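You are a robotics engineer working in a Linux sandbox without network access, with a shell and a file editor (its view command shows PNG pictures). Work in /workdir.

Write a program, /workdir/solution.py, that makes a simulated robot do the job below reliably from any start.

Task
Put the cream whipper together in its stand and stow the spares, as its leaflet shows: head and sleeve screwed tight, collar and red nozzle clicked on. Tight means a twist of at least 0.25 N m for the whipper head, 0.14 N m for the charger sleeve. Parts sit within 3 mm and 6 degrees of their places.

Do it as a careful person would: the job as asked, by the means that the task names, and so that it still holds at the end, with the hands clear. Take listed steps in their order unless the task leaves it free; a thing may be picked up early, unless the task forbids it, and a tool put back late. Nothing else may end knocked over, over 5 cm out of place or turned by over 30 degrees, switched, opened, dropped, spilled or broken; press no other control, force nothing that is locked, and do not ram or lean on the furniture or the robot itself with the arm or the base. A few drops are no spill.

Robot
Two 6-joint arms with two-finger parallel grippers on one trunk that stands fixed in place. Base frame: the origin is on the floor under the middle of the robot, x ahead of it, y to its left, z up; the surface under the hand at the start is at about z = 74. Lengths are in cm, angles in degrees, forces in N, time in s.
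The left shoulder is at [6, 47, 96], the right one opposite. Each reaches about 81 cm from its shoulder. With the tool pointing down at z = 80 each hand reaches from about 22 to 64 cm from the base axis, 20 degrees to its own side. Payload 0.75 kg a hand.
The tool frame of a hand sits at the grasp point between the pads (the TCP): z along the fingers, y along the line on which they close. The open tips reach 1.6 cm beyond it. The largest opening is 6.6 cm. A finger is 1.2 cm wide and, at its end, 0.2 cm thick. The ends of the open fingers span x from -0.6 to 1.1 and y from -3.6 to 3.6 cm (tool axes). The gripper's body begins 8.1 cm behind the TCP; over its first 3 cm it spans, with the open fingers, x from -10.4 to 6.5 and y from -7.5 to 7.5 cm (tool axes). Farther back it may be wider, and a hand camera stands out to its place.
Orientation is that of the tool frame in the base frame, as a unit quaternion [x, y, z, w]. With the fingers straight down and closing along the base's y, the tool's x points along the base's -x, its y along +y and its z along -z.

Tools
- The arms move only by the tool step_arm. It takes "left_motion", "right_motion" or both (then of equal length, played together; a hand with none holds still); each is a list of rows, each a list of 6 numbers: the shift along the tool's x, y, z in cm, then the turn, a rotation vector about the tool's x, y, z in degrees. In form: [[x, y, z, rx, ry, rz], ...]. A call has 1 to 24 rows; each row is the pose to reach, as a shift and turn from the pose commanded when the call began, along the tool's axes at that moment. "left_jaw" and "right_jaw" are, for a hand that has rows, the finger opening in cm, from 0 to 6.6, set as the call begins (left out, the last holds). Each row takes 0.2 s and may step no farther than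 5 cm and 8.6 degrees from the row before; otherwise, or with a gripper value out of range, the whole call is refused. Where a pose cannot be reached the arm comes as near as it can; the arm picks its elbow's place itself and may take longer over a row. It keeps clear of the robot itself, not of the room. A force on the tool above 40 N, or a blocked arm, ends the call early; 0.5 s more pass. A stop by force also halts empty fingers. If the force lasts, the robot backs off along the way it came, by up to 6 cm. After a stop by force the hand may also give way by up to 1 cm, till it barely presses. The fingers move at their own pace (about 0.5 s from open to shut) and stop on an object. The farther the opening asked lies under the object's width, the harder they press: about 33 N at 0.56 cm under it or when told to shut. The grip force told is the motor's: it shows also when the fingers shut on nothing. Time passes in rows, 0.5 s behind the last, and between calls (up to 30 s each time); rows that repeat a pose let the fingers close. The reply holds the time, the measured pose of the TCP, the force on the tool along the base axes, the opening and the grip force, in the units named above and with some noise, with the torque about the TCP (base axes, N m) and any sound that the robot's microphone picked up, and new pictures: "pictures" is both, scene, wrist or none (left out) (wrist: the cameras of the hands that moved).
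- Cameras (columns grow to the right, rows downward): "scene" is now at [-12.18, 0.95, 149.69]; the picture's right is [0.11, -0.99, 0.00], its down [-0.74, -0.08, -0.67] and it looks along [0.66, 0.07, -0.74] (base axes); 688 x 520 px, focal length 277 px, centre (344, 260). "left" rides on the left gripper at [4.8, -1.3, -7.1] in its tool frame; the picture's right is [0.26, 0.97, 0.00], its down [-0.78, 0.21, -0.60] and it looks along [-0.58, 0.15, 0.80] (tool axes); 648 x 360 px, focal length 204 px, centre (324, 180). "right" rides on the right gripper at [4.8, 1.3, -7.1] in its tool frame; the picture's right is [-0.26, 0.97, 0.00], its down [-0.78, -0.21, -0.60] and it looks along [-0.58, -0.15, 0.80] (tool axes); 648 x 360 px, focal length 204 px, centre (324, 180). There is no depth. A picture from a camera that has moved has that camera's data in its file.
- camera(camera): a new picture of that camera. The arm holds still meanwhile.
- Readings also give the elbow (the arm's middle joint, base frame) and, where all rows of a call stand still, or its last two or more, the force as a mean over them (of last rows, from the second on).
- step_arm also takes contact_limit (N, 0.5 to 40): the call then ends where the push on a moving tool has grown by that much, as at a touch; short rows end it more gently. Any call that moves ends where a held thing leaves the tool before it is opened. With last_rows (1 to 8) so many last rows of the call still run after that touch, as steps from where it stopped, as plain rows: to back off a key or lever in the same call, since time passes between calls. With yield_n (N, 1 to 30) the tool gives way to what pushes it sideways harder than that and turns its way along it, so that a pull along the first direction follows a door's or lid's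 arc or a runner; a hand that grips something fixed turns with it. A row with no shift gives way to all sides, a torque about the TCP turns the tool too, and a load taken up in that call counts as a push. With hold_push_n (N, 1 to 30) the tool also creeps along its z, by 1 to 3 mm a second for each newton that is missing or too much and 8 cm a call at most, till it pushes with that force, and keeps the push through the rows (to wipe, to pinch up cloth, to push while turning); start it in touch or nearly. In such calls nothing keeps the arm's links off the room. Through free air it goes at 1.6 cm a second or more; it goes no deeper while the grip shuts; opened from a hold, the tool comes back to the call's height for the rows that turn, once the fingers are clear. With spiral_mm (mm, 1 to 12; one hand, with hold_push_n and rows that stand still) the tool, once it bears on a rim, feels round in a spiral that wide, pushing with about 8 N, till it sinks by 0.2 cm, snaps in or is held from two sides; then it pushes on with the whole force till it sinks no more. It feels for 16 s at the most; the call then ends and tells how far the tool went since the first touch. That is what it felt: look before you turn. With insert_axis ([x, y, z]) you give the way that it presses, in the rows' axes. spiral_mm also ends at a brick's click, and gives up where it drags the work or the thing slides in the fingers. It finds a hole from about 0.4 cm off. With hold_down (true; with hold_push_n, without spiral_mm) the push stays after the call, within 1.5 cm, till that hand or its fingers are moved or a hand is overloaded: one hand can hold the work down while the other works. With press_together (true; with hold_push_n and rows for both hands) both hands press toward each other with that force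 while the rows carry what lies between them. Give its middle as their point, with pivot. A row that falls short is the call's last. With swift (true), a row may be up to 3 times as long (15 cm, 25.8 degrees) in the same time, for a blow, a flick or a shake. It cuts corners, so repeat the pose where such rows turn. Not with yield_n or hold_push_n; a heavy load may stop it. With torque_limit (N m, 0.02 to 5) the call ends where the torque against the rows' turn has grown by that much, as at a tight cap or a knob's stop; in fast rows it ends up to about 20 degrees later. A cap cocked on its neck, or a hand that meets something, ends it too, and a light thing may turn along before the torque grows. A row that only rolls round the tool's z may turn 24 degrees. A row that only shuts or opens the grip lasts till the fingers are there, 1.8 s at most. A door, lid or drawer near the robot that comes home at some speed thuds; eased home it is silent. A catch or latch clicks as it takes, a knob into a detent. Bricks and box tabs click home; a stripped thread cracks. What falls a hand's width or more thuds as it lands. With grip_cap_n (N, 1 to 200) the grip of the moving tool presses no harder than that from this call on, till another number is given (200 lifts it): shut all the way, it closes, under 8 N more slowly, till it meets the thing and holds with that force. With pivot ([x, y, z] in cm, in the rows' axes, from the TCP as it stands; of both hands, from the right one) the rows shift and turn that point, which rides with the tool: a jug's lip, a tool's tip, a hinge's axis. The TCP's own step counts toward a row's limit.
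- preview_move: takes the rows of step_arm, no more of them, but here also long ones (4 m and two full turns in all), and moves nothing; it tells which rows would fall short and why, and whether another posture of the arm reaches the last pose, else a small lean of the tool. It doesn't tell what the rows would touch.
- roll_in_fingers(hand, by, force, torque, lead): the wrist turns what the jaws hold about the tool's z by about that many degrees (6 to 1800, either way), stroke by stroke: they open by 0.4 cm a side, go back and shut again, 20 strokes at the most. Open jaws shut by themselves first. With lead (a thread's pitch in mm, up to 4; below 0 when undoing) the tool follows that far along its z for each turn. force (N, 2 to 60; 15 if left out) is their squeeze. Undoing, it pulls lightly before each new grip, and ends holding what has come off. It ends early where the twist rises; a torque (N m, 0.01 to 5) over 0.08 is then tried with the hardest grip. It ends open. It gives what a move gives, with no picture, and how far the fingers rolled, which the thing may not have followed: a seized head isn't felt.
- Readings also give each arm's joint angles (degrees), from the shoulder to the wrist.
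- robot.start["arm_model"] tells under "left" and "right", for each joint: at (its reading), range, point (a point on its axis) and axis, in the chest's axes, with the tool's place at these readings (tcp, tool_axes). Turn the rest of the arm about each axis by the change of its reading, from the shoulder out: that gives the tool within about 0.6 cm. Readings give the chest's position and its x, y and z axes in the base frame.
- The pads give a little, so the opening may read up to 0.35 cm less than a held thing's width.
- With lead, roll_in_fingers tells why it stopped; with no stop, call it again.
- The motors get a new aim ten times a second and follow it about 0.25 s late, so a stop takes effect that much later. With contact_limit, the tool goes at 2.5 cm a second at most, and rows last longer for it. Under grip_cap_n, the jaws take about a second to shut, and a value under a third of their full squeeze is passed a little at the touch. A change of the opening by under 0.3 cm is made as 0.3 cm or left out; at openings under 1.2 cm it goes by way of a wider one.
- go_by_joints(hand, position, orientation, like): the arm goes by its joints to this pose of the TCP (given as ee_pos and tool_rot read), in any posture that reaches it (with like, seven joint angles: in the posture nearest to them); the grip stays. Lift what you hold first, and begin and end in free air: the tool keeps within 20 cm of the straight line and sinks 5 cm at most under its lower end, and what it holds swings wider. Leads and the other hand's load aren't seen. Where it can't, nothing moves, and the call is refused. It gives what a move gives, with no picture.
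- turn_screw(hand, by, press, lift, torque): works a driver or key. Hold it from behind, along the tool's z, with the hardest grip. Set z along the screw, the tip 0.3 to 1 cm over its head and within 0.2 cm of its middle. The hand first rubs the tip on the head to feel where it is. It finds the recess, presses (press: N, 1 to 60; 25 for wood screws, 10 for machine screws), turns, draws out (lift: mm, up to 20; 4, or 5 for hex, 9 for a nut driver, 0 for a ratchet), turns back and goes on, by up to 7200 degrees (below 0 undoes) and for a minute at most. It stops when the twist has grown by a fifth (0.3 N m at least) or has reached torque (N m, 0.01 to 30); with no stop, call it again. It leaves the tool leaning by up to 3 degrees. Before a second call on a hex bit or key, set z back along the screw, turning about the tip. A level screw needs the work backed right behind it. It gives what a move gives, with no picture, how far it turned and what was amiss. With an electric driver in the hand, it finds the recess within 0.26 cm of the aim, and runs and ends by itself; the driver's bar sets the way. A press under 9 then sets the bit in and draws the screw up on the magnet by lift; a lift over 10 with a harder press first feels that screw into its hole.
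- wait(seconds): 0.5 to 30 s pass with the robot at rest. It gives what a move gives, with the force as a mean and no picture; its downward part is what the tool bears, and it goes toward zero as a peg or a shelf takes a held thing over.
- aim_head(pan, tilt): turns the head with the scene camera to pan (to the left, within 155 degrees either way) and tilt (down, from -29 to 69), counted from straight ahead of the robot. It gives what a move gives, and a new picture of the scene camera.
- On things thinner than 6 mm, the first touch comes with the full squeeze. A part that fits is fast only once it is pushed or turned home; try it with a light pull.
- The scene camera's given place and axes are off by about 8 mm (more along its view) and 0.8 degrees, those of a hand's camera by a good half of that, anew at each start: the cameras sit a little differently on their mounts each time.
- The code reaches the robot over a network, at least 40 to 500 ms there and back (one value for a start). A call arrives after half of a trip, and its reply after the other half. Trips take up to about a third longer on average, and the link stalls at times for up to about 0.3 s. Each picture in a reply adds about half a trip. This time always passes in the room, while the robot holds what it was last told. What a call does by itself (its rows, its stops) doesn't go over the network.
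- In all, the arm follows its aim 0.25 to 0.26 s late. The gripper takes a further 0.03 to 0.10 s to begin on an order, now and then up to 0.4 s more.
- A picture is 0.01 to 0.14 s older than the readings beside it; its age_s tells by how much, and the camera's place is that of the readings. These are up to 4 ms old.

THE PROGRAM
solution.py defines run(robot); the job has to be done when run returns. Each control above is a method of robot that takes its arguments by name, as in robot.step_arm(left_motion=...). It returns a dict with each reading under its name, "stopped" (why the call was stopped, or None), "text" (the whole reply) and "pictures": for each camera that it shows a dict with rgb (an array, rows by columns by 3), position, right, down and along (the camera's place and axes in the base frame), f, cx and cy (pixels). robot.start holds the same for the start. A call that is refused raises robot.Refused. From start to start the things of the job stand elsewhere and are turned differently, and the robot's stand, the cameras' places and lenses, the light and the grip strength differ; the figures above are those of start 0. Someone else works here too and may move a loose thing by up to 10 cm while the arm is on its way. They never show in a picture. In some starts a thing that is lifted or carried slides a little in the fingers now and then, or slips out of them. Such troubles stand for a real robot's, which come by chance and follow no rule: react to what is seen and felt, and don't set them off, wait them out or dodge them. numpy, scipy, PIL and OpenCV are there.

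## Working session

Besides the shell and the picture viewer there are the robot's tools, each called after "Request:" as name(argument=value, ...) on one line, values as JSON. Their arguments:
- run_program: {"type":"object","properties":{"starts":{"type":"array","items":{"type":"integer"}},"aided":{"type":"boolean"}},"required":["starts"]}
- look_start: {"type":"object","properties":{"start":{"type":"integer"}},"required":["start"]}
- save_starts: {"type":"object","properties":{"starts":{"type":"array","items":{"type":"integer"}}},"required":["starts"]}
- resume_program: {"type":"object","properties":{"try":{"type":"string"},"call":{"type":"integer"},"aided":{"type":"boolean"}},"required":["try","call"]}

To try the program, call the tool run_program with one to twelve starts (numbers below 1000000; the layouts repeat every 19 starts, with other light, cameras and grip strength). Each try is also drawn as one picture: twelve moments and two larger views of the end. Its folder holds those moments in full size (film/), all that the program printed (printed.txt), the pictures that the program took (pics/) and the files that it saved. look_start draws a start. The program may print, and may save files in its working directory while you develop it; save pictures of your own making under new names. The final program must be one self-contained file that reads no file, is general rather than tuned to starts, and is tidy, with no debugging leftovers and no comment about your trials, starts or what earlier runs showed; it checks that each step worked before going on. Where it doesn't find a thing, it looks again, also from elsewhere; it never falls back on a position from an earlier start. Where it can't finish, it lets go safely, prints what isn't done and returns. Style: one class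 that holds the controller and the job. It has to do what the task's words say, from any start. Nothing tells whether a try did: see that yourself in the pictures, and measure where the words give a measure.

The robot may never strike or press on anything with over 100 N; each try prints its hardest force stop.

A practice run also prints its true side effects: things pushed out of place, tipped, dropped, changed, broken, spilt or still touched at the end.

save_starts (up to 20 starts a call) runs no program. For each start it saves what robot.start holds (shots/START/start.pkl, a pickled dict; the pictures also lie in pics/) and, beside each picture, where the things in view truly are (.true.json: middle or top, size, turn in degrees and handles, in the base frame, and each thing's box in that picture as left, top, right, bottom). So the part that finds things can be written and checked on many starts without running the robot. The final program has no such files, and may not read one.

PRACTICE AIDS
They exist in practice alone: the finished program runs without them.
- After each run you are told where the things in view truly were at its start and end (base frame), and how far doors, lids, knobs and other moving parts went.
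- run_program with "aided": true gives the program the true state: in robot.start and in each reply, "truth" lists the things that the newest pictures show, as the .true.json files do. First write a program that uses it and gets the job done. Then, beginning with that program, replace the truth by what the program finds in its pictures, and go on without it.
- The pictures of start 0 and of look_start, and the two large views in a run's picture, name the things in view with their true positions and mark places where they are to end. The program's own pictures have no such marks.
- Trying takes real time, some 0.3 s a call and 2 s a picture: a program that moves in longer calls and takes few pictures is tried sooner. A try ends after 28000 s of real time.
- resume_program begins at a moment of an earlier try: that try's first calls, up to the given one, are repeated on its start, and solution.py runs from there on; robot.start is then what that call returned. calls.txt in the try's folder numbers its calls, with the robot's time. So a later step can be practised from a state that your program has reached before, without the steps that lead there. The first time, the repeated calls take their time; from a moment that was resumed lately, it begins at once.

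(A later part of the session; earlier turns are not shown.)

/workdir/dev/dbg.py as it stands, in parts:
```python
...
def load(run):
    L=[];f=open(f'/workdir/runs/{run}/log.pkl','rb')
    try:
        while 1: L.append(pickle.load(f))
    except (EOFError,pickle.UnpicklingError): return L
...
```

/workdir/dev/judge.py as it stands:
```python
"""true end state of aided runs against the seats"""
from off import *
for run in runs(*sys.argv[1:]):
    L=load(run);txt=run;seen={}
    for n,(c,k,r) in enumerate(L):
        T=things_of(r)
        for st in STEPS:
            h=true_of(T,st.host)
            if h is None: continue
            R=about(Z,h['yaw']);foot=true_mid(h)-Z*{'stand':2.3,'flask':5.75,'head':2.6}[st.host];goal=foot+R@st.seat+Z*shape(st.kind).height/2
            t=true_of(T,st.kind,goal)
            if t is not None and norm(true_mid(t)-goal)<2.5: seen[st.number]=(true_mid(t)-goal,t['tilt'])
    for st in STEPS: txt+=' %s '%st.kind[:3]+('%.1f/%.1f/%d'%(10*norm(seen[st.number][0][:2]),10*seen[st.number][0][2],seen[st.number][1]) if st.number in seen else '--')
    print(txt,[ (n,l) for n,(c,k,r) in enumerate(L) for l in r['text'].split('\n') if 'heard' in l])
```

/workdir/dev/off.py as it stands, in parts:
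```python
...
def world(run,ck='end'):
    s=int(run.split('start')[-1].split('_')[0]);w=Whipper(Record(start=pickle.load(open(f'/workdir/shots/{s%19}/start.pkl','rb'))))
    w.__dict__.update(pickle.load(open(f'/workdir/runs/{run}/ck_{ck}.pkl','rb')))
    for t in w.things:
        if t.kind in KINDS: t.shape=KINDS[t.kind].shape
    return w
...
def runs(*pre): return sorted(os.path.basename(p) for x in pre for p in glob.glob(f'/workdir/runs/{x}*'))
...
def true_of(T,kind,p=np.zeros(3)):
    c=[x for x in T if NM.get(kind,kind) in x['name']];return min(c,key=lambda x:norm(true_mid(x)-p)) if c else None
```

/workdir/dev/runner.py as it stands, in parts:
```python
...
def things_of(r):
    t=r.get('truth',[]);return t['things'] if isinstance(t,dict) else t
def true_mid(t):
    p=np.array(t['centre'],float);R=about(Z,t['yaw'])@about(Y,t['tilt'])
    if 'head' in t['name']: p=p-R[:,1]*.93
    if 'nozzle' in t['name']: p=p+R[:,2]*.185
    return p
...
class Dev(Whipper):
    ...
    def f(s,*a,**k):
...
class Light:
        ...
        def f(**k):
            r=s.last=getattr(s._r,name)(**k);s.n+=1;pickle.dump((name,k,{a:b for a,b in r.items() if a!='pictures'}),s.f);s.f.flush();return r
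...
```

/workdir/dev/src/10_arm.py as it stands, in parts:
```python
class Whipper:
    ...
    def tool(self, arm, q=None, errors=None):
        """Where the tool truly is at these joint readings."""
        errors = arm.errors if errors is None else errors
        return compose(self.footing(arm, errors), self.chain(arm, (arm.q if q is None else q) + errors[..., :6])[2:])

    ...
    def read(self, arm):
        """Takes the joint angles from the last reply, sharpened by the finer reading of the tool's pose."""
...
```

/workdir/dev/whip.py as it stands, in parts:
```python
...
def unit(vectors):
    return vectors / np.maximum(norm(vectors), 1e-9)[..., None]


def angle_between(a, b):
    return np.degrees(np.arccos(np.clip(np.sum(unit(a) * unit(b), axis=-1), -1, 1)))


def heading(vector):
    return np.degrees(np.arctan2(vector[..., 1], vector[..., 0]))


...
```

```bash
cd /workdir && ./py dev/judge.py 038 | cut -c1-330; dev/lg 038_start67 72 112 | grep -v "= 0\.\|= -0"; echo; dev/lg 038_start51 285 400; tail -22 runs/038_start51/dbg.txt | grep -v "\^\^" | cut -c1-160
```

```text
038_start51 fla 1.2/0.5/2 sea 2.2/0.0/2 hea 2.8/0.5/2 pin -- col -- red -- cha -- sle -- whi -- blu -- cha -- cha -- cha -- []
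038_start53 fla 1.0/-0.5/0 sea 0.0/0.0/0 hea 0.1/0.5/0 pin 0.2/0.3/0 col 0.6/-0.0/0 red 0.6/0.5/0 cha 1.3/0.5/0 sle 0.7/0.0/0 whi 0.5/0.0/0 blu 1.2/0.0/0 cha 0.7/-0.5/0 cha 0.7/-0.5/0 cha 0.7/-0.5/0 [(419, 'heard: snap'), (454, 'heard: snap')]
038_start67 fla -- sea -- hea -- pin -- col -- red -- cha -- sle -- whi -- blu -- cha -- cha -- cha -- [(265, 'heard: thud, thud')]
038_start74 fla 0.9/-0.5/0 sea 1.4/0.0/0 hea 0.4/0.5/0 pin 1.1/0.3/0 col 0.5/-0.0/0 red 0.5/0.5/0 cha 0.8/0.5/0 sle 0.3/0.0/0 whi 0.9/0.0/0 blu 0.9/0.0/0 cha 0.9/-0.5/0 cha 0.9/-0.5/0 cha 0.6/-0.5/0 [(595, 'heard: snap'), (637, 'heard: snap')]
038_start82 fla 1.3/-0.5/0 sea 1.4/0.0/0 hea 1.3/0.5/0 pin 0.6/0.3/0 col 0.9/-0.0/0 red 0.9/0.5/1 cha 1.4/0.5/0 sle 1.4/0.0/0 whi 1.1/0.0/0 blu 1.2/0.0/0 cha 1.3/-0.5/0 cha 0.9/-0.5/0 cha 1.4/-0.5/0 [(470, 'heard: snap'), (506, 'heard: snap')]
038_start85 fla 2.1/-0.5/0 sea 1.4/0.0/0 hea 0.3/0.5/0 pin 0.6/0.3/0 col 0.4/-0.0/0 red 0.4/0.5/1 cha 0.5/0.5/0 sle 0.5/0.0/0 whi 1.1/0.0/0 blu 1.0/0.0/0 cha 0.5/-0.5/0 cha 0.6/-0.5/0 cha 0.3/-0.5/0 [(370, 'heard: snap'), (405, 'heard: snap')]
 73 174 = inspected flask [48.20 36.66 79.74] yaw -0 tilt 0 t-b [1.10 -0.36 -0.04] yaw 116 tilt 0
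 73 174 plan flask flask -> cost 1.1 left tilt 10 spin 260 stop None
 73 174 inspect_seat left flask
 77 184 = refit True moved [-0.03 0.01 -0.01] stand [49.02 15.85 76.29] yaw -90 tilt 0 t-b [0.98 -0.35 0.01] yaw -90 tilt 0
 77 184 pick cost 1.1 left tilt 10 spin 260 stop None
 81 196 = refit True moved [0.02 -0.01 0.02] flask [48.22 36.64 79.76] yaw -0 tilt 0 t-b [1.08 -0.34 -0.06] yaw 116 tilt 0
 83 200 shut left flask . 5.04 -> None F [0.3, 0.5, -0.4] jaw 4.9
 84 203 insert left flask .
 85 205 !! stopped in row 5 (left hand): the held thing left the tool; the commanded pose is now the measured one stopped in row 5 (left hand): the held thing left the tool; the commanded pose is now the measur
 85 205 TROUBLE the flask slipped out of the fingers
 85 205 recover
 85 205 search flask
 88 210 is_gone collar rec -> True
 91 218 is_gone collar rec -> True
 93 223 is_gone collar rec -> True
 95 229 is_gone collar rec -> True
 97 232 is_gone collar rec -> True
 99 237 is_gone collar rec -> True
 105 250 is_gone collar rec -> True
 107 256 is_gone collar rec -> True
 110 264 is_gone collar rec -> True

 289 696 shut left head . 6.00 -> None F [-8.7, 7.9, 0.7] jaw 5.88
 293 706 z 85.78 jaw 5.88 twists 38 31 42 38
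 300 722 shut left head . 6.00 -> None F [0.5, -2.1, -0.8] jaw 5.82
 303 730 z 85.78 jaw 5.82 twists 30 34 37
 305 733 tighten left head head . 5.11 .
 308 740 shut left head . 5.11 -> None F [-3.7, 3.1, -0.6] jaw 4.98
 311 746 !! stopped in row 2 (left hand): the held thing left the tool; the commanded pose is now the measured one stopped in row 2 (left hand): the held thing left the tool; the commanded pose is now the measu
 311 746 TROUBLE the head slipped out of the fingers
 311 746 recover
 311 746 recover
    self.persist(self.withdraw)
  File "/workdir/dev/whip.py", line 1776, in persist
    return action(*arguments)
  File "/workdir/dev/whip.py", line 1782, in withdraw
    self.recover()
  File "/workdir/dev/runner.py", line 85, in f
    try: r=g(s,*a,**k)
  File "/workdir/dev/whip.py", line 1768, in recover
    self.release(arm, 4)
  File "/workdir/dev/runner.py", line 77, in release
    if getattr(s,'tw',0): s.log('   z %.2f'%s.carried(a)[0][2],'jaw',a.opening,'twists',*s.tw);s.tw=[]
  File "/workdir/dev/whip.py", line 1460, in carried
    arm.held.pose = compose(self.tool(arm), arm.grip)
AttributeError: 'NoneType' object has no attribute 'pose' and no __dict__ for setting new attributes

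 311  746 CHECKPOINT end cpu 83 mem 529
```

```bash
cd /workdir && ./py - <<'E'
from off import *
L=load('038_start67');last=None
for n in range(81,270):
    c,k,r=L[n];t=true_of(things_of(r),'flask');s=t and (t['centre'],t['yaw'],t['tilt'])
    if n<88 or s and s!=last: print(n,c,[len(b) for a,b in k.items() if 'motion' in a],r.get('t'),r.get('left_ee_pos'),r.get('left_force'),r.get('left_opening'),r.get('left_grasp_force'),s)
    last=s or last
print(L[85][2]['text'][:300]);print(np.array(L[85][1]['left_motion'])[:7])
E
dev/lg 038_start51 130 290 | cut -c1-150 | head -50
```

```text
81 camera [] None None None None None ([49.3, 36.3, 79.7], 116.0, 0)
82 step_arm [8] 198.2 [49.33, 36.18, 85.97] [2.3, 0.3, -2.0] 5.8 0.1 ([49.3, 36.3, 79.7], 116.0, 0)
83 step_arm [6] 200.3 [49.3, 36.16, 85.97] [0.3, 0.5, -0.4] 4.9 32.5 ([49.3, 36.3, 79.8], 116.0, 0)
84 step_arm [9] 202.8 [49.13, 36.15, 89.32] [-1.4, 0.1, -3.5] 4.9 32.8 ([49.0, 36.3, 83.1], 116.0, 0)
85 step_arm [18] 205.0 [49.88, 31.76, 93.57] [2.9, -0.1, 1.1] 0.0 23.2 ([30.2, 25.8, 77.0], -115.0, 90)
86 step_arm [11] 208.0 [46.38, 43.1, 90.39] [6.0, 0.3, 0.4] 0.0 22.7 ([23.6, 12.3, 76.9], -120.0, 96)
87 step_arm [3] 209.7 [46.33, 43.08, 90.39] [4.8, -0.1, -0.1] 6.6 0.1 ([23.6, 12.3, 76.9], -120.0, 96)
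90 step_arm [9] 218.1 [43.85, 21.62, 90.49] [-1.5, 1.3, -0.5] 6.6 0.0 ([23.6, 12.3, 76.9], -120.0, 95)
100 step_arm [20] 241.9 [42.19, 16.87, 90.29] [0.2, -1.3, -1.5] 6.6 0.0 ([23.6, 12.2, 76.9], -120.0, 95)
106 step_arm [22] 255.5 [42.29, 31.96, 90.47] [0.5, 0.4, -0.6] 6.6 0.2 ([23.6, 12.2, 76.9], -121.0, 95)
111 step_arm [24] 269.8 [50.5, 31.89, 90.62] [3.3, -1.8, 0.7] 6.6 0.0 ([23.5, 12.0, 76.8], -122.0, 94)
114 step_arm [20] 276.1 [57.5, 51.35, 91.59] [1.1, -0.3, 0.0] 6.6 0.1 ([23.5, 12.0, 76.8], -123.0, 94)
148 step_arm [18] 352.7 [27.75, 31.63, 90.22] [-2.2, 1.7, -1.9] 6.6 0.1 ([23.5, 12.0, 76.8], -123.0, 95)
159 step_arm [23] 379.8 [26.7, 46.97, 109.43] [-2.7, -2.1, -2.7] 6.6 0.1 ([23.5, 12.0, 76.8], -124.0, 95)
194 step_arm [24] 457.2 [26.7, 46.97, 109.42] [-1.4, -1.4, -2.3] 6.6 0.0 ([23.5, 12.0, 76.8], -125.0, 95)
203 step_arm [12] 475.6 [26.7, 46.97, 109.42] [-0.8, -1.8, -1.6] 6.6 0.1 ([23.5, 12.0, 76.8], -125.0, 96)
209 step_arm [24] 490.3 [26.7, 46.97, 109.42] [-2.4, -1.8, -1.5] 6.6 0.1 ([23.5, 12.1, 76.8], -125.0, 96)
214 step_arm [21] 502.7 [26.7, 46.97, 109.42] [-1.3, -1.0, -1.7] 6.6 0.0 ([23.4, 12.1, 76.8], -125.0, 96)
218 step_arm [20] 512.9 [26.7, 46.98, 109.42] [-1.6, -1.4, -2.6] 6.6 0.0 ([23.4, 12.1, 76.8], -126.0, 96)
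253 step_arm [20] 595.2 [53.52, 51.41, 91.51] [-9.1, -2.2, -2.5] 6.6 0.1 ([23.4, 12.1, 76.7], -126.0, 97)
255 step_arm [15] 599.2 [50.59, 31.98, 90.66] [-5.3, 3.5, -2.2] 6.6 0.1 ([23.4, 12.1, 76.7], -127.0, 97)
256 camera [] None None None None None ([23.4, 12.1, 76.7], -127.0, 98)
257 step_arm [13] 602.9 [42.41, 32.13, 90.54] [4.5, -2.4, -0.1] 6.6 0.2 ([23.3, 12.1, 76.7], -127.0, 98)
259 step_arm [24] 609.2 [57.37, 51.41, 91.59] [-9.5, -2.4, -0.3] 6.6 0.0 ([23.2, 12.1, 76.6], -127.0, 100)
260 step_arm [3] 610.5 [57.55, 51.41, 91.64] [5.6, 1.1, -1.4] 6.6 0.1 ([23.2, 12.1, 76.6], -128.0, 100)
262 step_arm [24] 616.3 [58.53, 33.35, 91.49] [-0.8, 1.4, 0.9] 6.6 0.1 ([23.2, 12.1, 76.6], -128.0, 101)
265 step_arm [17] 621.7 [60.94, 51.34, 92.62] [-2.8, -0.6, -1.3] 6.6 0.0 ([39.5, -9.5, 3.0], 100.0, 90)
266 camera [] None None None None None ([39.8, -11.7, 3.0], 100.0, 90)
267 step_arm [24] 627.5 [42.12, 47.3, 91.01] [1.9, 0.0, -2.1] 6.6 0.0 ([45.8, -44.8, 3.0], -80.0, 90)
t: 205.0
left_ee_pos: [49.88, 31.76, 93.57]
left_tool_rot: [0.581, 0.809, -0.038, 0.074]
left_force: [2.9, -0.1, 1.1]
left_ft_torque: [0.06, 0.05, 0.0]
left_opening: 0.0
left_grasp_force: 23.2
left_joint angles: [16.2, 19.3, 0.0, 88.3, 7.5, 66.1, -57.9]
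left_elbow: [20.89, 42.69, 122.29]
right_ee_po
[[ -1.04   0.45  -1.02  -1.07   0.32  -3.81]
 [ -2.20   0.81  -1.72  -1.62   0.94 -10.38]
 [ -3.37   1.14  -2.43  -2.29   1.46 -16.95]
 [ -4.54   1.42  -3.16  -3.09   1.88 -23.51]
 [ -5.71   1.66  -3.90  -4.00   2.17 -30.07]
 [ -6.89   1.85  -4.64  -5.00   2.33 -36.62]
 [ -8.06   2.00  -5.41  -6.07   2.32 -43.16]]
 135 331 home 0.81 of 0.70 [-0.07 -0.14 0.50]
 135 331 is_home seal seal -> True
 135 331 press seal seal
 146 356 press seal seal -> False
 146 356 press seal seal
 157 379 press seal seal -> True
 158 379 = PEEK seal [51.95 8.85 86.75] yaw 60 tilt 0 t-b [-0.75 0.75 -0.15] yaw -40 tilt 0
 158 379 = PEEK flask [51.95 8.85 81.25] yaw -100 tilt 0 t-b [-0.75 0.85 -0.15] yaw -85 tilt 0
 163 392 = inspected head [51.67 20.55 76.64] yaw 8 tilt 0 t-b [-0.83 0.73 -0.04] yaw 9 tilt 0
 163 392 plan head head -> cost 2.0 left tilt 20 spin 300 stop None
 163 392 inspect_seat left head
 167 402 = refit True moved [-0.06 0.03 0.13] flask [51.89 8.89 81.28] yaw -100 tilt 0 t-b [-0.69 0.81 -0.18] yaw -85 tilt 0
 167 402 pick cost 2.0 left tilt 20 spin 300 stop None
 171 413 = refit True moved [-0.00 0.02 0.04] head [51.67 20.57 76.67] yaw 8 tilt 0 t-b [-0.83 0.71 -0.07] yaw 9 tilt 0
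 175 422 shut left head . 6.00 -> None F [3.4, -1.3, 0.1] jaw 5.89
 176 424 insert left head .
 178 428 = held head [51.78 8.91 92.16] yaw 20 tilt 0 t-b [-0.75 0.72 -0.06] yaw 21 tilt 1
 178 428 slid? head [0.61, 0.61, 0.61] False
 178 428 = refit True moved [0.01 0.01 0.05] flask [51.90 8.90 81.33] yaw -100 tilt 0 t-b [-0.70 0.80 -0.23] yaw -85 tilt 0
 181 435 lower left . 20.00 0.70 3 -> [-0.04 0.02 0.53] F [6.0, -6.5, 8.2] jaw 5.89
 182 437 lower left . 20.00 0 4 -> [0.02 -0.02 0.55] F [-5.5, 2.9, 10.0] jaw 5.89
 185 442 is_home head head
 190 452 home 0.64 of 0.55 [-0.07 -0.07 0.50]
 190 452 is_home head head -> True
 190 452 screw head head
 192 460 run_down left head head . . 1419.78
 195 468 shut left head . 6.00 -> None F [-5.1, 5.8, -0.1] jaw 5.92
 197 473 z 86.46 jaw 5.92 twists 18 21
 204 490 shut left head . 6.00 -> None F [-11.0, 10.7, -0.3] jaw 5.92
 208 500 z 86.31 jaw 5.92 twists 15 9 20 23
 214 515 shut left head . 6.00 -> None F [-12.6, 13.1, -0.9] jaw 5.9
 218 524 z 86.18 jaw 5.9 twists 14 11 21 18
 223 536 shut left head . 6.00 -> None F [1.0, -1.4, -1.1] jaw 5.92
 225 542 z 86.28 jaw 5.92 twists 18 18
 231 557 shut left head . 6.00 -> None F [7.5, -6.6, 1.7] jaw 5.93
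 235 567 z 86.05 jaw 5.93 twists 17 15 21 19
 242 583 shut left head . 6.00 -> None F [-3.4, 2.9, -0.2] jaw 5.9
 246 593 z 85.96 jaw 5.89 twists 14 14 21 22
 251 604 shut left head . 6.00 -> None F [-1.9, 2.3, 0.8] jaw 5.92
 253 610 z 86.00 jaw 5.9 twists 15 22
 260 626 shut left head . 6.00 -> None F [6.3, -7.2, 1.1] jaw 5.92
 264 636 z 85.82 jaw 5.92 twists 17 13 19 19
 270 651 shut left head . 6.00 -> None F [5.9, -7.4, 3.7] jaw 5.92
 274 660 z 85.80 jaw 5.92 twists 19 14 17 23
 279 673 shut left head . 6.00 -> None F [-2.4, 2.2, -0.6] jaw 5.92
 282 680 z 85.82 jaw 5.92 twists 36 35 41
 289 696 shut left head . 6.00 -> None F [-8.7, 7.9, 0.7] jaw 5.88
```

```bash
cd /workdir && ./py - <<'E'
from off import *
L=load('038_start51');last=None
for n in range(300,312):
    c,k,r=L[n];t=true_of(things_of(r),'head');f=true_of(things_of(r),'flask');R=Rotation.from_quat(r['left_tool_rot']).as_matrix()
    print(n,[len(b) for a,b in k.items() if 'motion' in a],r.get('t'),r.get('left_ee_pos'),'%.0f'%heading(R[:,1]),r.get('left_force'),r['left_ft_torque'],r.get('left_opening'),r.get('left_grasp_force'),t and (true_mid(t),t['yaw'],t['tilt']),f and f['yaw'])
for run in runs('036','037','038'):
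    print(run,[l.strip()[10:].strip() for l,p in zip(open(f'/workdir/runs/{run}/dbg.txt').read().split('\n')[1:],open(f'/workdir/runs/{run}/dbg.txt')) if 'head . 5.11 -> None' in p])
E
```

```text
300 [6] 722.3 [51.67, 10.66, 87.66] 119 [0.5, -2.1, -0.8] [0.03, 0.17, -0.02] 5.82 32.6 (array([ 51.21,   9.74,  88.30]), 154.0, 0) 49.0
301 [11] 725.3 [51.52, 10.69, 87.42] 83 [9.8, -10.8, 9.3] [0.08, -0.23, 0.28] 5.82 33.1 (array([ 51.13,   9.62,  88.30]), 117.0, 0) 14.0
302 [8] 727.9 [51.4, 10.62, 87.32] 45 [-4.4, 1.6, 13.6] [0.13, -0.42, 0.34] 5.82 32.6 (array([ 51.12,   9.75,  88.30]), 81.0, 0) -20.0
303 [7] 730.1 [51.38, 10.4, 87.46] 8 [-5.8, 2.9, 14.0] [-0.02, -0.69, 0.37] 5.82 33.2 (array([ 51.25,   9.63,  88.20]), 44.0, 0) -56.0
304 [2] 731.3 [51.39, 10.35, 87.43] 8 [0.5, 0.4, 0.5] [-0.17, -0.11, -0.16] 5.82 32.7 (array([ 51.25,   9.63,  88.30]), 44.0, 0) -56.0
305 [3] 732.8 [51.4, 10.38, 87.42] 8 [3.1, -2.1, 0.3] [0.04, 0.07, 0.03] 6.6 0.1 (array([ 51.15,   9.63,  88.20]), 44.0, 0) -56.0
306 [12] 736.0 [51.58, 10.73, 91.88] 38 [9.6, -6.0, 1.3] [0.03, 0.15, -0.07] 6.6 0.1 (array([ 51.15,   9.63,  88.20]), 44.0, 0) -56.0
307 [7] 738.3 [51.35, 10.65, 89.83] 38 [-4.3, 3.1, -1.4] [-0.12, -0.09, 0.01] 6.6 0.1 (array([ 51.15,   9.63,  88.20]), 44.0, 0) -56.0
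308 [6] 740.5 [51.33, 10.63, 89.84] 38 [-3.7, 3.1, -0.6] [-0.11, -0.12, 0.02] 4.98 33.4 (array([ 51.15,   9.63,  88.20]), 44.0, 0) -56.0
309 [6] 742.5 [51.11, 11.11, 89.64] 33 [-1.8, 0.6, 27.1] [-0.15, -0.8, 0.09] 4.91 30.5 (array([ 51.06,   9.84,  88.30]), 45.0, 1) -56.0
310 [2] 743.8 [51.13, 11.23, 89.66] 28 [-8.3, 4.3, 28.1] [-0.03, -0.69, 0.36] 4.81 27.6 (array([ 51.15,   9.83,  88.30]), 44.0, 1) -57.0
311 [2] 745.8 [51.99, 12.05, 89.65] 24 [8.4, -6.3, 3.9] [0.18, 0.26, -0.03] 2.24 32.8 (array([ 50.96,   9.94,  88.30]), 45.0, 2) -54.0
036_start45 ['z 85.55 jaw 4.99 twists 61 79']
036_start46 ['z 85.79 jaw 4.98 twists 38 56 51']
036_start47 []
036_start48 ['z 85.73 jaw 4.97 twists 39 51']
036_start50 ['z 85.65 jaw 4.98 twists 37 42 45 53']
036_start52 ['!! stopped in row 2 (left hand): the force on the tool passed its limit at 40 N (the readings are from after the stop); the commanded pose is now the measured one stops so far: 1, the hardest at 40 N stopped in row 2 (left hand): the force on the tool passed its limit at 40 N (the readings are from after the stop); the commanded pose is now the measured one']
037_start55 []
037_start56 ['z 85.35 jaw 4.95 twists 28 43 45 54']
037_start62 ['z 85.34 jaw 4.96 twists 38 62']
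037_start63 ['z 85.11 jaw 4.95 twists 22 44 41 45 42 43 42 44 51']
037_start66 ['z 85.40 jaw 4.92 twists 37 42']
037_start69 ['z 85.26 jaw 4.85 twists 0 43 49']
038_start51 ['!! stopped in row 2 (left hand): the held thing left the tool; the commanded pose is now the measured one stopped in row 2 (left hand): the held thing left the tool; the commanded pose is now the measured one']
038_start53 ['z 85.55 jaw 4.98 twists 42 57']
038_start67 []
038_start74 ['z 85.28 jaw 5.0 twists 32 38 48 42 47 49 47 50']
038_start82 ['z 85.35 jaw 4.93 twists 31 31 52 48']
038_start85 ['z 85.54 jaw 4.99 twists 55 55']
```

```bash
cd /workdir && ./py - <<'E'
from off import *
for run in runs('036','037','038'):
    D=open(f'/workdir/runs/{run}/dbg.txt').read().split('\n');I=[i for i,l in enumerate(D) if 'head . 5.11 -> None' in l]
    if not I: continue
    L=load(run);n=int(D[I[0]].split()[0]);h=D[I[0]].split()[3];w=world(run,2);a=w.arms[h=='right'];txt=''
    for m in range(n-1,n+4):
        r=L[m][2];w.reply=r;w.read(a);P,R=w.tool(a);P=P+R@np.array([.33,0,1.5]);t=true_of(things_of(r),'head')
        if m==n-1:
            P0,H0,R0=P,true_mid(t),R;ex=unit(R[:,0]*[1,1,0]);ey=unit(R[:,1]*[1,1,0]);rad=unit((P-a.shoulder)*[1,1,0]);txt+='x.rad %.1f tilt %.0f yawerr %.0f|'%(ex@rad,angle_between(R[:,2],-Z),(heading(R[:,1])-t['yaw']+90)%180-90);continue
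        d=P-P0-(true_mid(t)-H0);F=np.array(r[h+'_force'])
        txt+=' x%.2f z%.2f a%.0f F%.0f,%.0f j%.2f|'%(d@ex,d[2],(heading(R[:,1])-t['yaw']+90)%180-90,F@rad,F[2],r[h+'_opening'])
    print(run[-2:],h[0],txt,[l.split('twists')[1] for l in D[:I[0]] if 'twists' in l][-1:])
E
```

```text
45 l x.rad -1.0 tilt 20 yawerr 0| x0.01 z-0.08 a0 F3,1 j4.99| x0.07 z-0.32 a-1 F-5,30 j4.99| x0.08 z-0.33 a-1 F-13,30 j4.99| x0.10 z-0.29 a-1 F8,3 j4.99| [' 32 32']
46 l x.rad -0.9 tilt 0 yawerr -3| x-0.02 z-0.07 a-2 F-0,1 j4.98| x-0.01 z-0.03 a-3 F8,28 j4.98| x-0.08 z-0.04 a-2 F10,30 j4.98| x-0.03 z-0.04 a-2 F16,30 j4.98| [' 32']
48 l x.rad -0.9 tilt 0 yawerr -2| x0.01 z0.01 a-2 F0,0 j4.97| x-0.07 z-0.07 a-2 F9,26 j4.97| x-0.07 z-0.11 a-2 F12,31 j4.97| x-0.01 z-0.11 a-3 F-4,-0 j4.97| [' 19']
50 l x.rad -0.9 tilt 0 yawerr -2| x-0.14 z0.02 a-2 F4,1 j4.98| x-0.14 z-0.13 a-4 F15,32 j4.98| x-0.13 z-0.13 a-4 F7,28 j4.98| x-0.22 z-0.14 a-4 F-4,25 j4.98| [' 30 30']
52 l x.rad -0.9 tilt 0 yawerr -2| x-0.08 z0.30 a-10 F0,1 j4.90| x-0.12 z0.11 a-15 F5,26 j4.86| x-0.16 z0.09 a-14 F9,34 j4.84| x-0.13 z0.11 a-14 F6,2 j4.84| [' 29 25']
56 l x.rad -0.9 tilt 0 yawerr -2| x0.04 z-0.09 a-2 F-3,0 j4.98| x0.08 z-0.14 a-4 F11,25 j4.98| x0.11 z-0.42 a-6 F11,26 j4.95| x0.11 z-0.42 a-6 F5,27 j4.95| [' 27']
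62 l x.rad -0.9 tilt 10 yawerr -2| x0.03 z-0.09 a-2 F-6,-1 j4.98| x0.17 z-0.43 a-5 F-7,25 j4.96| x0.12 z-0.35 a-5 F-10,25 j4.96| x0.17 z-0.45 a-6 F7,2 j4.96| [' 27 31 29']
63 l x.rad -1.0 tilt 0 yawerr -1| x-0.05 z-0.09 a-1 F-2,0 j4.98| x-0.02 z-0.32 a-5 F3,22 j4.98| x0.01 z-0.55 a-6 F3,25 j4.98| x0.02 z-0.56 a-6 F0,26 j4.98| [' 25']
66 r x.rad -0.4 tilt 1 yawerr -6| x0.06 z0.01 a-6 F-1,-0 j4.95| x0.01 z-0.38 a-9 F-10,24 j4.95| x0.03 z-0.39 a-9 F-5,32 j4.92| x0.03 z-0.38 a-9 F-6,-0 j4.92| [' 32']
69 l x.rad -0.9 tilt 1 yawerr -6| x0.04 z-0.12 a-6 F-4,0 j4.96| x-0.01 z-0.36 a-10 F2,22 j4.94| x0.01 z-0.59 a-13 F13,26 j4.87| x0.04 z-0.59 a-13 F13,28 j4.85| [' 28']
51 l x.rad -1.0 tilt 20 yawerr -4| x-0.00 z0.01 a-4 F-5,-1 j4.98| x0.31 z-0.33 a-10 F-2,27 j4.91| x0.47 z-0.32 a-14 F-9,28 j4.81| x0.32 z-0.35 a-19 F10,4 j2.24| [' 30 34 37']
53 l x.rad -1.0 tilt 20 yawerr -1| x-0.06 z-0.10 a-1 F-4,-1 j4.99| x0.12 z-0.31 a-4 F3,27 j4.99| x0.02 z-0.30 a-4 F-6,28 j4.98| x0.10 z-0.26 a-4 F-12,1 j4.98| [' 31 31']
74 l x.rad -0.9 tilt 0 yawerr -0| x0.00 z0.00 a-0 F3,1 j5.00| x0.08 z-0.18 a-3 F6,22 j5.00| x0.07 z-0.40 a-5 F11,27 j5.00| x0.09 z-0.40 a-4 F2,26 j5.00| [' 21']
82 l x.rad -1.0 tilt 0 yawerr -4| x-0.03 z-0.08 a-4 F4,0 j4.97| x-0.07 z-0.10 a-5 F4,22 j4.97| x-0.00 z-0.40 a-10 F10,23 j4.93| x0.01 z-0.41 a-10 F12,23 j4.93| [' 31']
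85 r x.rad -0.4 tilt 20 yawerr -0| x-0.12 z-0.05 a-0 F-7,-1 j4.99| x-0.12 z-0.23 a-2 F19,26 j4.99| x-0.04 z-0.23 a-1 F20,28 j4.99| x-0.05 z-0.22 a-2 F-13,0 j4.99| [' 31 28 36 32']
```

```bash
cd /workdir && grep -n "TROUBLE" runs/038_start82/dbg.txt; dev/lg 038_start82 300 400 | grep -i "pin" | cut -c1-170 | head -24; dev/lg 038_start82 540 680 | grep -A40 "inspected sleeve" | cut -c1-150 | head -64
```

```text
117: 311  791 TROUBLE the pin has moved
119: 325  828 TROUBLE the pin isn't where it was
284: 637 1576 TROUBLE the sleeve doesn't go into its place
 303 764 = inspected pin [37.08 -26.26 74.77] yaw 0 tilt 0 t-b [0.22 -0.14 0.03] yaw -51 tilt 0
 303 764 plan pin pin -> cost 6.5 right tilt -30 spin 20 stop None
 303 764 inspect_seat right pin
 307 782 pick cost 6.5 right tilt -30 spin 20 stop None
 311 791 is_gone pin rec -> True
 311 791 TROUBLE the pin has moved
 325 828 TROUBLE the pin isn't where it was
 328 835 search pin
 342 873 = inspected pin [35.58 -31.52 74.71] yaw 180 tilt 180 t-b [0.32 -0.08 0.19] yaw 20 tilt 180
 346 882 = inspected pin [35.64 -31.46 74.80] yaw 180 tilt 180 t-b [0.26 -0.14 0.10] yaw 20 tilt 180
 346 882 plan pin pin -> cost 27.6 right tilt -150 spin 120 stop (array([47.00, -10.00, 75.70]), array([0.00, 0.00, -1.00]))
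 346 882 pick cost 27.6 right tilt -150 spin 120 stop (array([47.00, -10.00, 75.70]), array([0.00, 0.00, -1.00]))
 351 907 = refit True moved [-0.01 -0.01 0.02] pin [35.63 -31.47 74.82] yaw 180 tilt 180 t-b [0.27 -0.13 0.08] yaw 20 tilt 180
 354 915 shut right pin . 1.20 -> None F [-3.5, -3.2, 0.8] jaw 1.03
 357 924 = held pin [46.96 -10.03 77.77] yaw -60 tilt 180 t-b [0.24 -0.17 0.03] yaw 140 tilt 180
 357 924 slid? pin [0.44, 0.44, 0.44] False
 368 949 = inspected pin [47.29 -10.01 74.80] yaw 180 tilt 180 t-b [0.21 -0.19 0.10] yaw 140 tilt 180
 368 949 plan pin pin -> cost 10.5 right tilt -130 spin 0 stop (array([39.26, -11.57, 74.60]), array([0.87, -0.50, 0.00]))
 368 949 pick cost 10.5 right tilt -130 spin 0 stop (array([39.26, -11.57, 74.60]), array([0.87, -0.50, 0.00]))
 371 962 = refit True moved [0.02 -0.00 -0.02] pin [47.30 -10.01 74.78] yaw 180 tilt 180 t-b [0.20 -0.19 0.12] yaw 140 tilt 180
 374 970 shut right pin . 1.20 -> None F [-1.1, -0.5, 0.9] jaw 1.06
 378 981 = held pin [39.84 -12.14 77.46] yaw -30 tilt 90 t-b [0.26 -0.16 0.04] yaw -120 tilt 90
 378 981 slid? pin [0.36, 0.36, 0.41] False
 388 1005 = inspected pin [40.10 -11.90 74.52] yaw -31 tilt 90 t-b [0.20 -0.20 0.08] yaw -118 tilt 91
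 553 1403 = inspected sleeve [32.76 -7.37 75.53] yaw 61 tilt 90 t-b [0.24 -0.13 -0.03] yaw -119 tilt 90
 553 1403 plan sleeve sleeve -> cost 2.6 right tilt 90 spin 0 stop None
 553 1403 inspect_seat right sleeve
 557 1415 = refit True moved [0.01 -0.08 -0.04] head [42.61 12.36 88.16] yaw 25 tilt 0 t-b [0.36 -0.11 0.04] yaw 23 tilt 0
 557 1415 pick cost 2.6 right tilt 90 spin 0 stop None
 560 1421 = refit True moved [-0.02 -0.01 0.04] sleeve [32.75 -7.39 75.56] yaw 60 tilt 90 t-b [0.25 -0.11 -0.06] yaw -119 tilt 90
 564 1431 shut right sleeve . 3.10 -> None F [3.6, 6.3, 0.1] jaw 2.97
 565 1434 insert right sleeve .
 567 1439 = held sleeve [43.71 13.04 99.86] yaw 30 tilt 0 t-b [1.19 0.36 0.04] yaw -147 tilt 15
 569 1443 = held sleeve [43.69 12.91 101.84] yaw 30 tilt 1 t-b [1.21 0.39 0.06] yaw -148 tilt 14
 569 1443 slid? sleeve [0.13, 0.4, 0.65] (array([-0.18, -0.00, 1.95]), array([-0.00, -18.00, -0.00]))
 569 1443 has_slid right rec -> True
 571 1447 = held sleeve [43.95 13.00 99.55] yaw 30 tilt 0 t-b [0.25 -0.20 0.05] yaw -148 tilt 3
 571 1447 slid? sleeve [0.64, 0.64, 0.64] False
 571 1447 = refit True moved [-0.00 0.00 -0.00] head [42.61 12.36 88.16] yaw 24 tilt 0 t-b [0.36 -0.11 0.04] yaw 23 tilt 0
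 574 1454 lower right . 30.00 3.96 3 -> [-0.05 0.01 3.42] F [-2.1, -4.0, 1.6] jaw 2.97
 575 1456 lower right . 30.00 2.82 3 -> [-0.16 -0.02 2.26] F [3.1, 7.0, 0.9] jaw 2.97
 576 1458 lower right . 30.00 1.69 3 -> [-0.11 -0.01 1.49] F [-3.8, -8.9, 5.0] jaw 2.97
 577 1460 lower right . 30.00 0.55 3 -> [0.08 0.14 1.50] F [-4.2, -8.8, 8.2] jaw 2.97
 582 1470 lower right . 30.00 0.55 3 -> [0.10 0.01 1.50] F [-3.1, -5.7, 6.4] jaw 2.97
 583 1470 = held sleeve [44.03 12.94 93.85] yaw 30 tilt 0 t-b [0.27 -0.14 0.05] yaw -148 tilt 3
 583 1470 slid? sleeve [0.64, 0.64, 0.64] False
 587 1479 lower right . 30.00 0.55 3 -> [0.09 0.10 1.47] F [1.4, 4.2, 5.8] jaw 2.97
 591 1487 lower right . 30.00 0.55 3 -> [0.04 0.11 1.45] F [-0.1, -2.1, 5.2] jaw 2.97
 594 1493 lower right . 30.00 0.55 3 -> [0.08 0.10 1.45] F [-3.5, -6.0, 7.0] jaw 2.97
 598 1501 lower right . 30.00 0.55 3 -> [0.04 0.10 1.47] F [-3.4, -7.9, 6.5] jaw 2.97
 599 1501 = held sleeve [43.87 12.91 93.83] yaw 30 tilt 1 t-b [0.33 -0.21 0.07] yaw -147 tilt 2
 599 1501 slid? sleeve [0.6, 0.6, 0.6] False
 604 1512 lower right . 30.00 0.55 3 -> [0.04 0.19 1.48] F [1.4, 1.6, 6.1] jaw 2.97
 608 1520 lower right . 30.00 0.55 3 -> [0.02 0.12 1.45] F [-4.1, -9.7, 6.3] jaw 2.97
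 611 1526 lower right . 30.00 0.55 3 -> [0.05 0.12 1.45] F [-2.2, -4.5, 6.0] jaw 2.97
 615 1533 lower right . 30.00 0.55 3 -> [0.08 0.14 1.48] F [-2.7, -7.7, 6.2] jaw 2.97
 616 1533 = held sleeve [43.94 12.87 93.84] yaw 30 tilt 1 t-b [0.36 -0.17 0.06] yaw -147 tilt 2
 616 1533 slid? sleeve [0.59, 0.59, 0.59] False
 620 1542 lower right . 30.00 0.55 3 -> [0.05 0.15 1.48] F [-1.5, -5.1, 8.2] jaw 2.97
 624 1550 lower right . 30.00 0.55 3 -> [0.00 0.10 1.46] F [-4.8, -8.5, 6.4] jaw 2.97
 627 1556 lower right . 30.00 0.55 3 -> [0.07 0.18 1.46] F [-4.2, -10.6, 6.2] jaw 2.97
 629 1561 lower right . 30.00 0.55 3 -> [-0.02 0.24 1.45] F [-3.4, -6.5, 6.5] jaw 2.97
 630 1561 = held sleeve [43.88 12.94 93.81] yaw 30 tilt 1 t-b [0.32 -0.14 0.09] yaw -148 tilt 1
 630 1561 slid? sleeve [0.62, 0.62, 0.62] False
 633 1568 lower right . 30.00 0.55 3 -> [0.04 0.23 1.45] F [-1.6, -1.4, 6.6] jaw 2.97
--
 651 1616 = inspected sleeve [30.68 0.01 75.51] yaw -59 tilt 90 t-b [0.32 -0.21 -0.01] yaw -151 tilt 89
 651 1616 plan sleeve sleeve -> cost 2.2 right tilt 70 spin 180 stop None
 657 1636 = refit True moved [0.00 -0.07 0.02] sleeve [30.69 -0.07 75.53] yaw -59 tilt 90 t-b [0.31 -0.13 -0.03] yaw -151 tilt 89
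 657 1636 inspect_seat right sleeve
 662 1649 = refit True moved [0.04 0.10 -0.01] head [42.65 12.46 88.19] yaw 24 tilt 0 t-b [0.32 -0.21 0.01] yaw 23 tilt 0
 662 1649 pick cost 2.2 right tilt 70 spin 180 stop None
 666 1661 = refit True moved [0.02 0.01 0.01] sleeve [30.70 -0.06 75.54] yaw -59 tilt 90 t-b [0.30 -0.14 -0.04] yaw -151 tilt 89
 669 1669 shut right sleeve . 3.10 -> None F [-2.3, -2.1, -0.1] jaw 2.9
 670 1672 insert right sleeve .
 672 1677 = held sleeve [43.91 13.15 100.26] yaw -150 tilt 0 t-b [0.39 -0.15 0.04] yaw -135 tilt 1
 672 1677 slid? sleeve [0.63, 0.63, 0.63] False
 672 1677 = refit True moved [-0.00 0.00 -0.00] head [42.65 12.46 88.19] yaw 24 tilt 0 t-b [0.32 -0.21 0.01] yaw 23 tilt 0
 674 1683 lower right . 210.00 3.96 3 -> [-0.14 0.02 3.21] F [-1.2, -2.3, 2.5] jaw 2.9
 675 1685 lower right . 210.00 2.82 3 -> [-0.06 0.02 2.79] F [1.4, 2.4, 3.3] jaw 2.9
 676 1687 lower right . 210.00 1.69 3 -> [-0.06 -0.20 0.88] F [-2.5, -6.8, 2.1] jaw 2.9
 677 1689 lower right . 210.00 0.55 3 -> [-0.11 -0.06 0.44] F [0.5, 2.5, 3.7] jaw 2.9
 678 1691 lower right . 210.00 0 4 -> [0.04 0.05 0.43] F [-0.6, -2.6, 9.1] jaw 2.9
```

```bash
cd /workdir && cat > dev/tr.py <<'E'
"""tr RUN KIND a b: true track of a thing"""
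from off import *
L=load(sys.argv[1]);last=None
for n in range(int(sys.argv[3]),min(len(L),int(sys.argv[4]))):
    c,k,r=L[n];t=true_of(things_of(r),sys.argv[2],np.array(last[0]) if last else np.zeros(3));s=t and (t['centre'],t['yaw'],t['tilt'])
    h='right' if 'right_motion' in k else 'left'
    if c=='step_arm' and (len(sys.argv)>5 or s and s!=last): print(n,h,[len(b) for a,b in k.items() if 'motion' in a],r.get('t'),r.get(h+'_ee_pos'),r.get(h+'_force'),r.get(h+'_opening'),s)
    if c=='step_arm': last=s or last
E
./py dev/tr.py 038_start82 pin 298 330 all; dev/lg 038_start82 296 330 | cut -c1-140
```

```text
298 left [18] 750.4 [26.75, 47.01, 109.67] [-1.0, 0.4, 1.9] 5.92 ([37.3, -26.4, 74.8], -51.0, 0)
299 right [18] 755.0 [37.35, -25.61, 79.89] [-1.0, -0.2, -2.0] 6.6 ([37.3, -26.4, 74.8], -51.0, 0)
301 right [24] 761.6 [35.36, -27.61, 86.91] [4.3, 5.5, -2.4] 6.6 ([37.3, -26.4, 74.8], -51.0, 0)
302 right [7] 764.0 [32.83, -26.26, 81.36] [2.7, 3.1, -2.5] 6.6 ([37.3, -26.4, 74.8], -51.0, 0)
304 right [23] 774.9 [37.48, 7.82, 97.83] [-6.2, -9.9, -3.3] 6.6 ([37.3, -26.4, 74.8], -51.0, 0)
306 right [24] 781.5 [44.0, 5.01, 95.47] [3.3, 2.2, -0.6] 6.6 None
308 right [2] 784.0 [44.03, 4.99, 95.44] [7.8, 7.0, -0.2] 1.98 None
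309 right [24] 789.8 [38.24, -26.25, 79.52] [2.4, 2.6, 2.7] 1.98 None
310 right [2] 791.2 [38.34, -26.19, 79.39] [6.7, 3.1, -2.3] 1.98 None
312 right [2] 793.4 [38.37, -26.18, 79.37] [6.8, 3.4, -2.6] 1.98 ([35.9, -31.6, 74.9], 20.0, 180)
313 right [3] 795.6 [38.38, -26.18, 79.37] [-0.6, -1.9, -0.6] 2.79 ([35.9, -31.6, 74.9], 20.0, 180)
314 right [9] 798.5 [38.35, -26.2, 83.42] [1.2, 1.3, -0.6] 2.79 ([35.9, -31.6, 74.9], 20.0, 180)
315 right [21] 803.8 [37.5, -25.23, 79.91] [2.5, 2.1, -0.8] 2.79 ([35.9, -31.6, 74.9], 20.0, 180)
316 right [3] 806.0 [37.49, -25.23, 79.91] [-0.6, -1.4, -0.1] 6.6 ([35.9, -31.6, 74.9], 20.0, 180)
318 right [24] 812.7 [35.31, -27.63, 86.9] [3.9, 4.8, -3.9] 6.6 ([35.9, -31.6, 74.9], 20.0, 180)
319 right [7] 815.1 [32.7, -26.07, 81.29] [1.7, 2.2, -4.2] 6.6 ([35.9, -31.6, 74.9], 20.0, 180)
321 right [24] 821.9 [33.97, -29.71, 100.1] [-7.5, -3.7, -2.4] 6.6 None
322 right [11] 825.1 [39.41, -25.98, 82.25] [5.9, 4.2, -2.5] 6.6 None
324 right [4] 828.2 [39.27, -26.11, 82.31] [6.5, 3.9, -1.2] 6.6 ([35.9, -31.6, 74.9], 20.0, 180)
326 right [2] 830.6 [39.26, -26.09, 82.31] [1.9, 2.6, -1.1] 6.6 ([35.9, -31.6, 74.9], 20.0, 180)
327 right [3] 832.2 [39.26, -26.09, 82.31] [2.7, 2.1, -1.6] 6.6 ([35.9, -31.6, 74.9], 20.0, 180)
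328 right [9] 835.0 [39.1, -26.22, 86.28] [-3.0, -0.7, -0.8] 6.6 ([35.9, -31.6, 74.9], 20.0, 180)
329 right [16] 839.3 [36.85, -16.37, 87.66] [-3.8, -6.4, -1.5] 6.6 ([35.9, -31.6, 74.9], 20.0, 180)
 297 745 = PEEK head [42.63 12.47 88.36] yaw 15 tilt 0 t-b [0.31 -0.24 -0.16] yaw 21 tilt 0
 297 745 = PEEK flask [42.63 12.47 81.31] yaw -10 tilt 0 t-b [0.27 -0.17 -0.21] yaw -2 tilt 0
 303 764 = inspected pin [37.08 -26.26 74.77] yaw 0 tilt 0 t-b [0.22 -0.14 0.03] yaw -51 tilt 0
 303 764 plan pin pin -> cost 6.5 right tilt -30 spin 20 stop None
 303 764 inspect_seat right pin
 307 782 = refit True moved [-0.04 -0.05 0.03] head [42.58 12.42 88.23] yaw 21 tilt 0 t-b [0.35 -0.19 -0.03] yaw 21 tilt 0
 307 782 pick cost 6.5 right tilt -30 spin 20 stop None
 311 791 is_gone pin rec -> True
 311 791 TROUBLE the pin has moved
 311 791 recover
 325 828 TROUBLE the pin isn't where it was
 325 828 recover
 328 835 search pin
```

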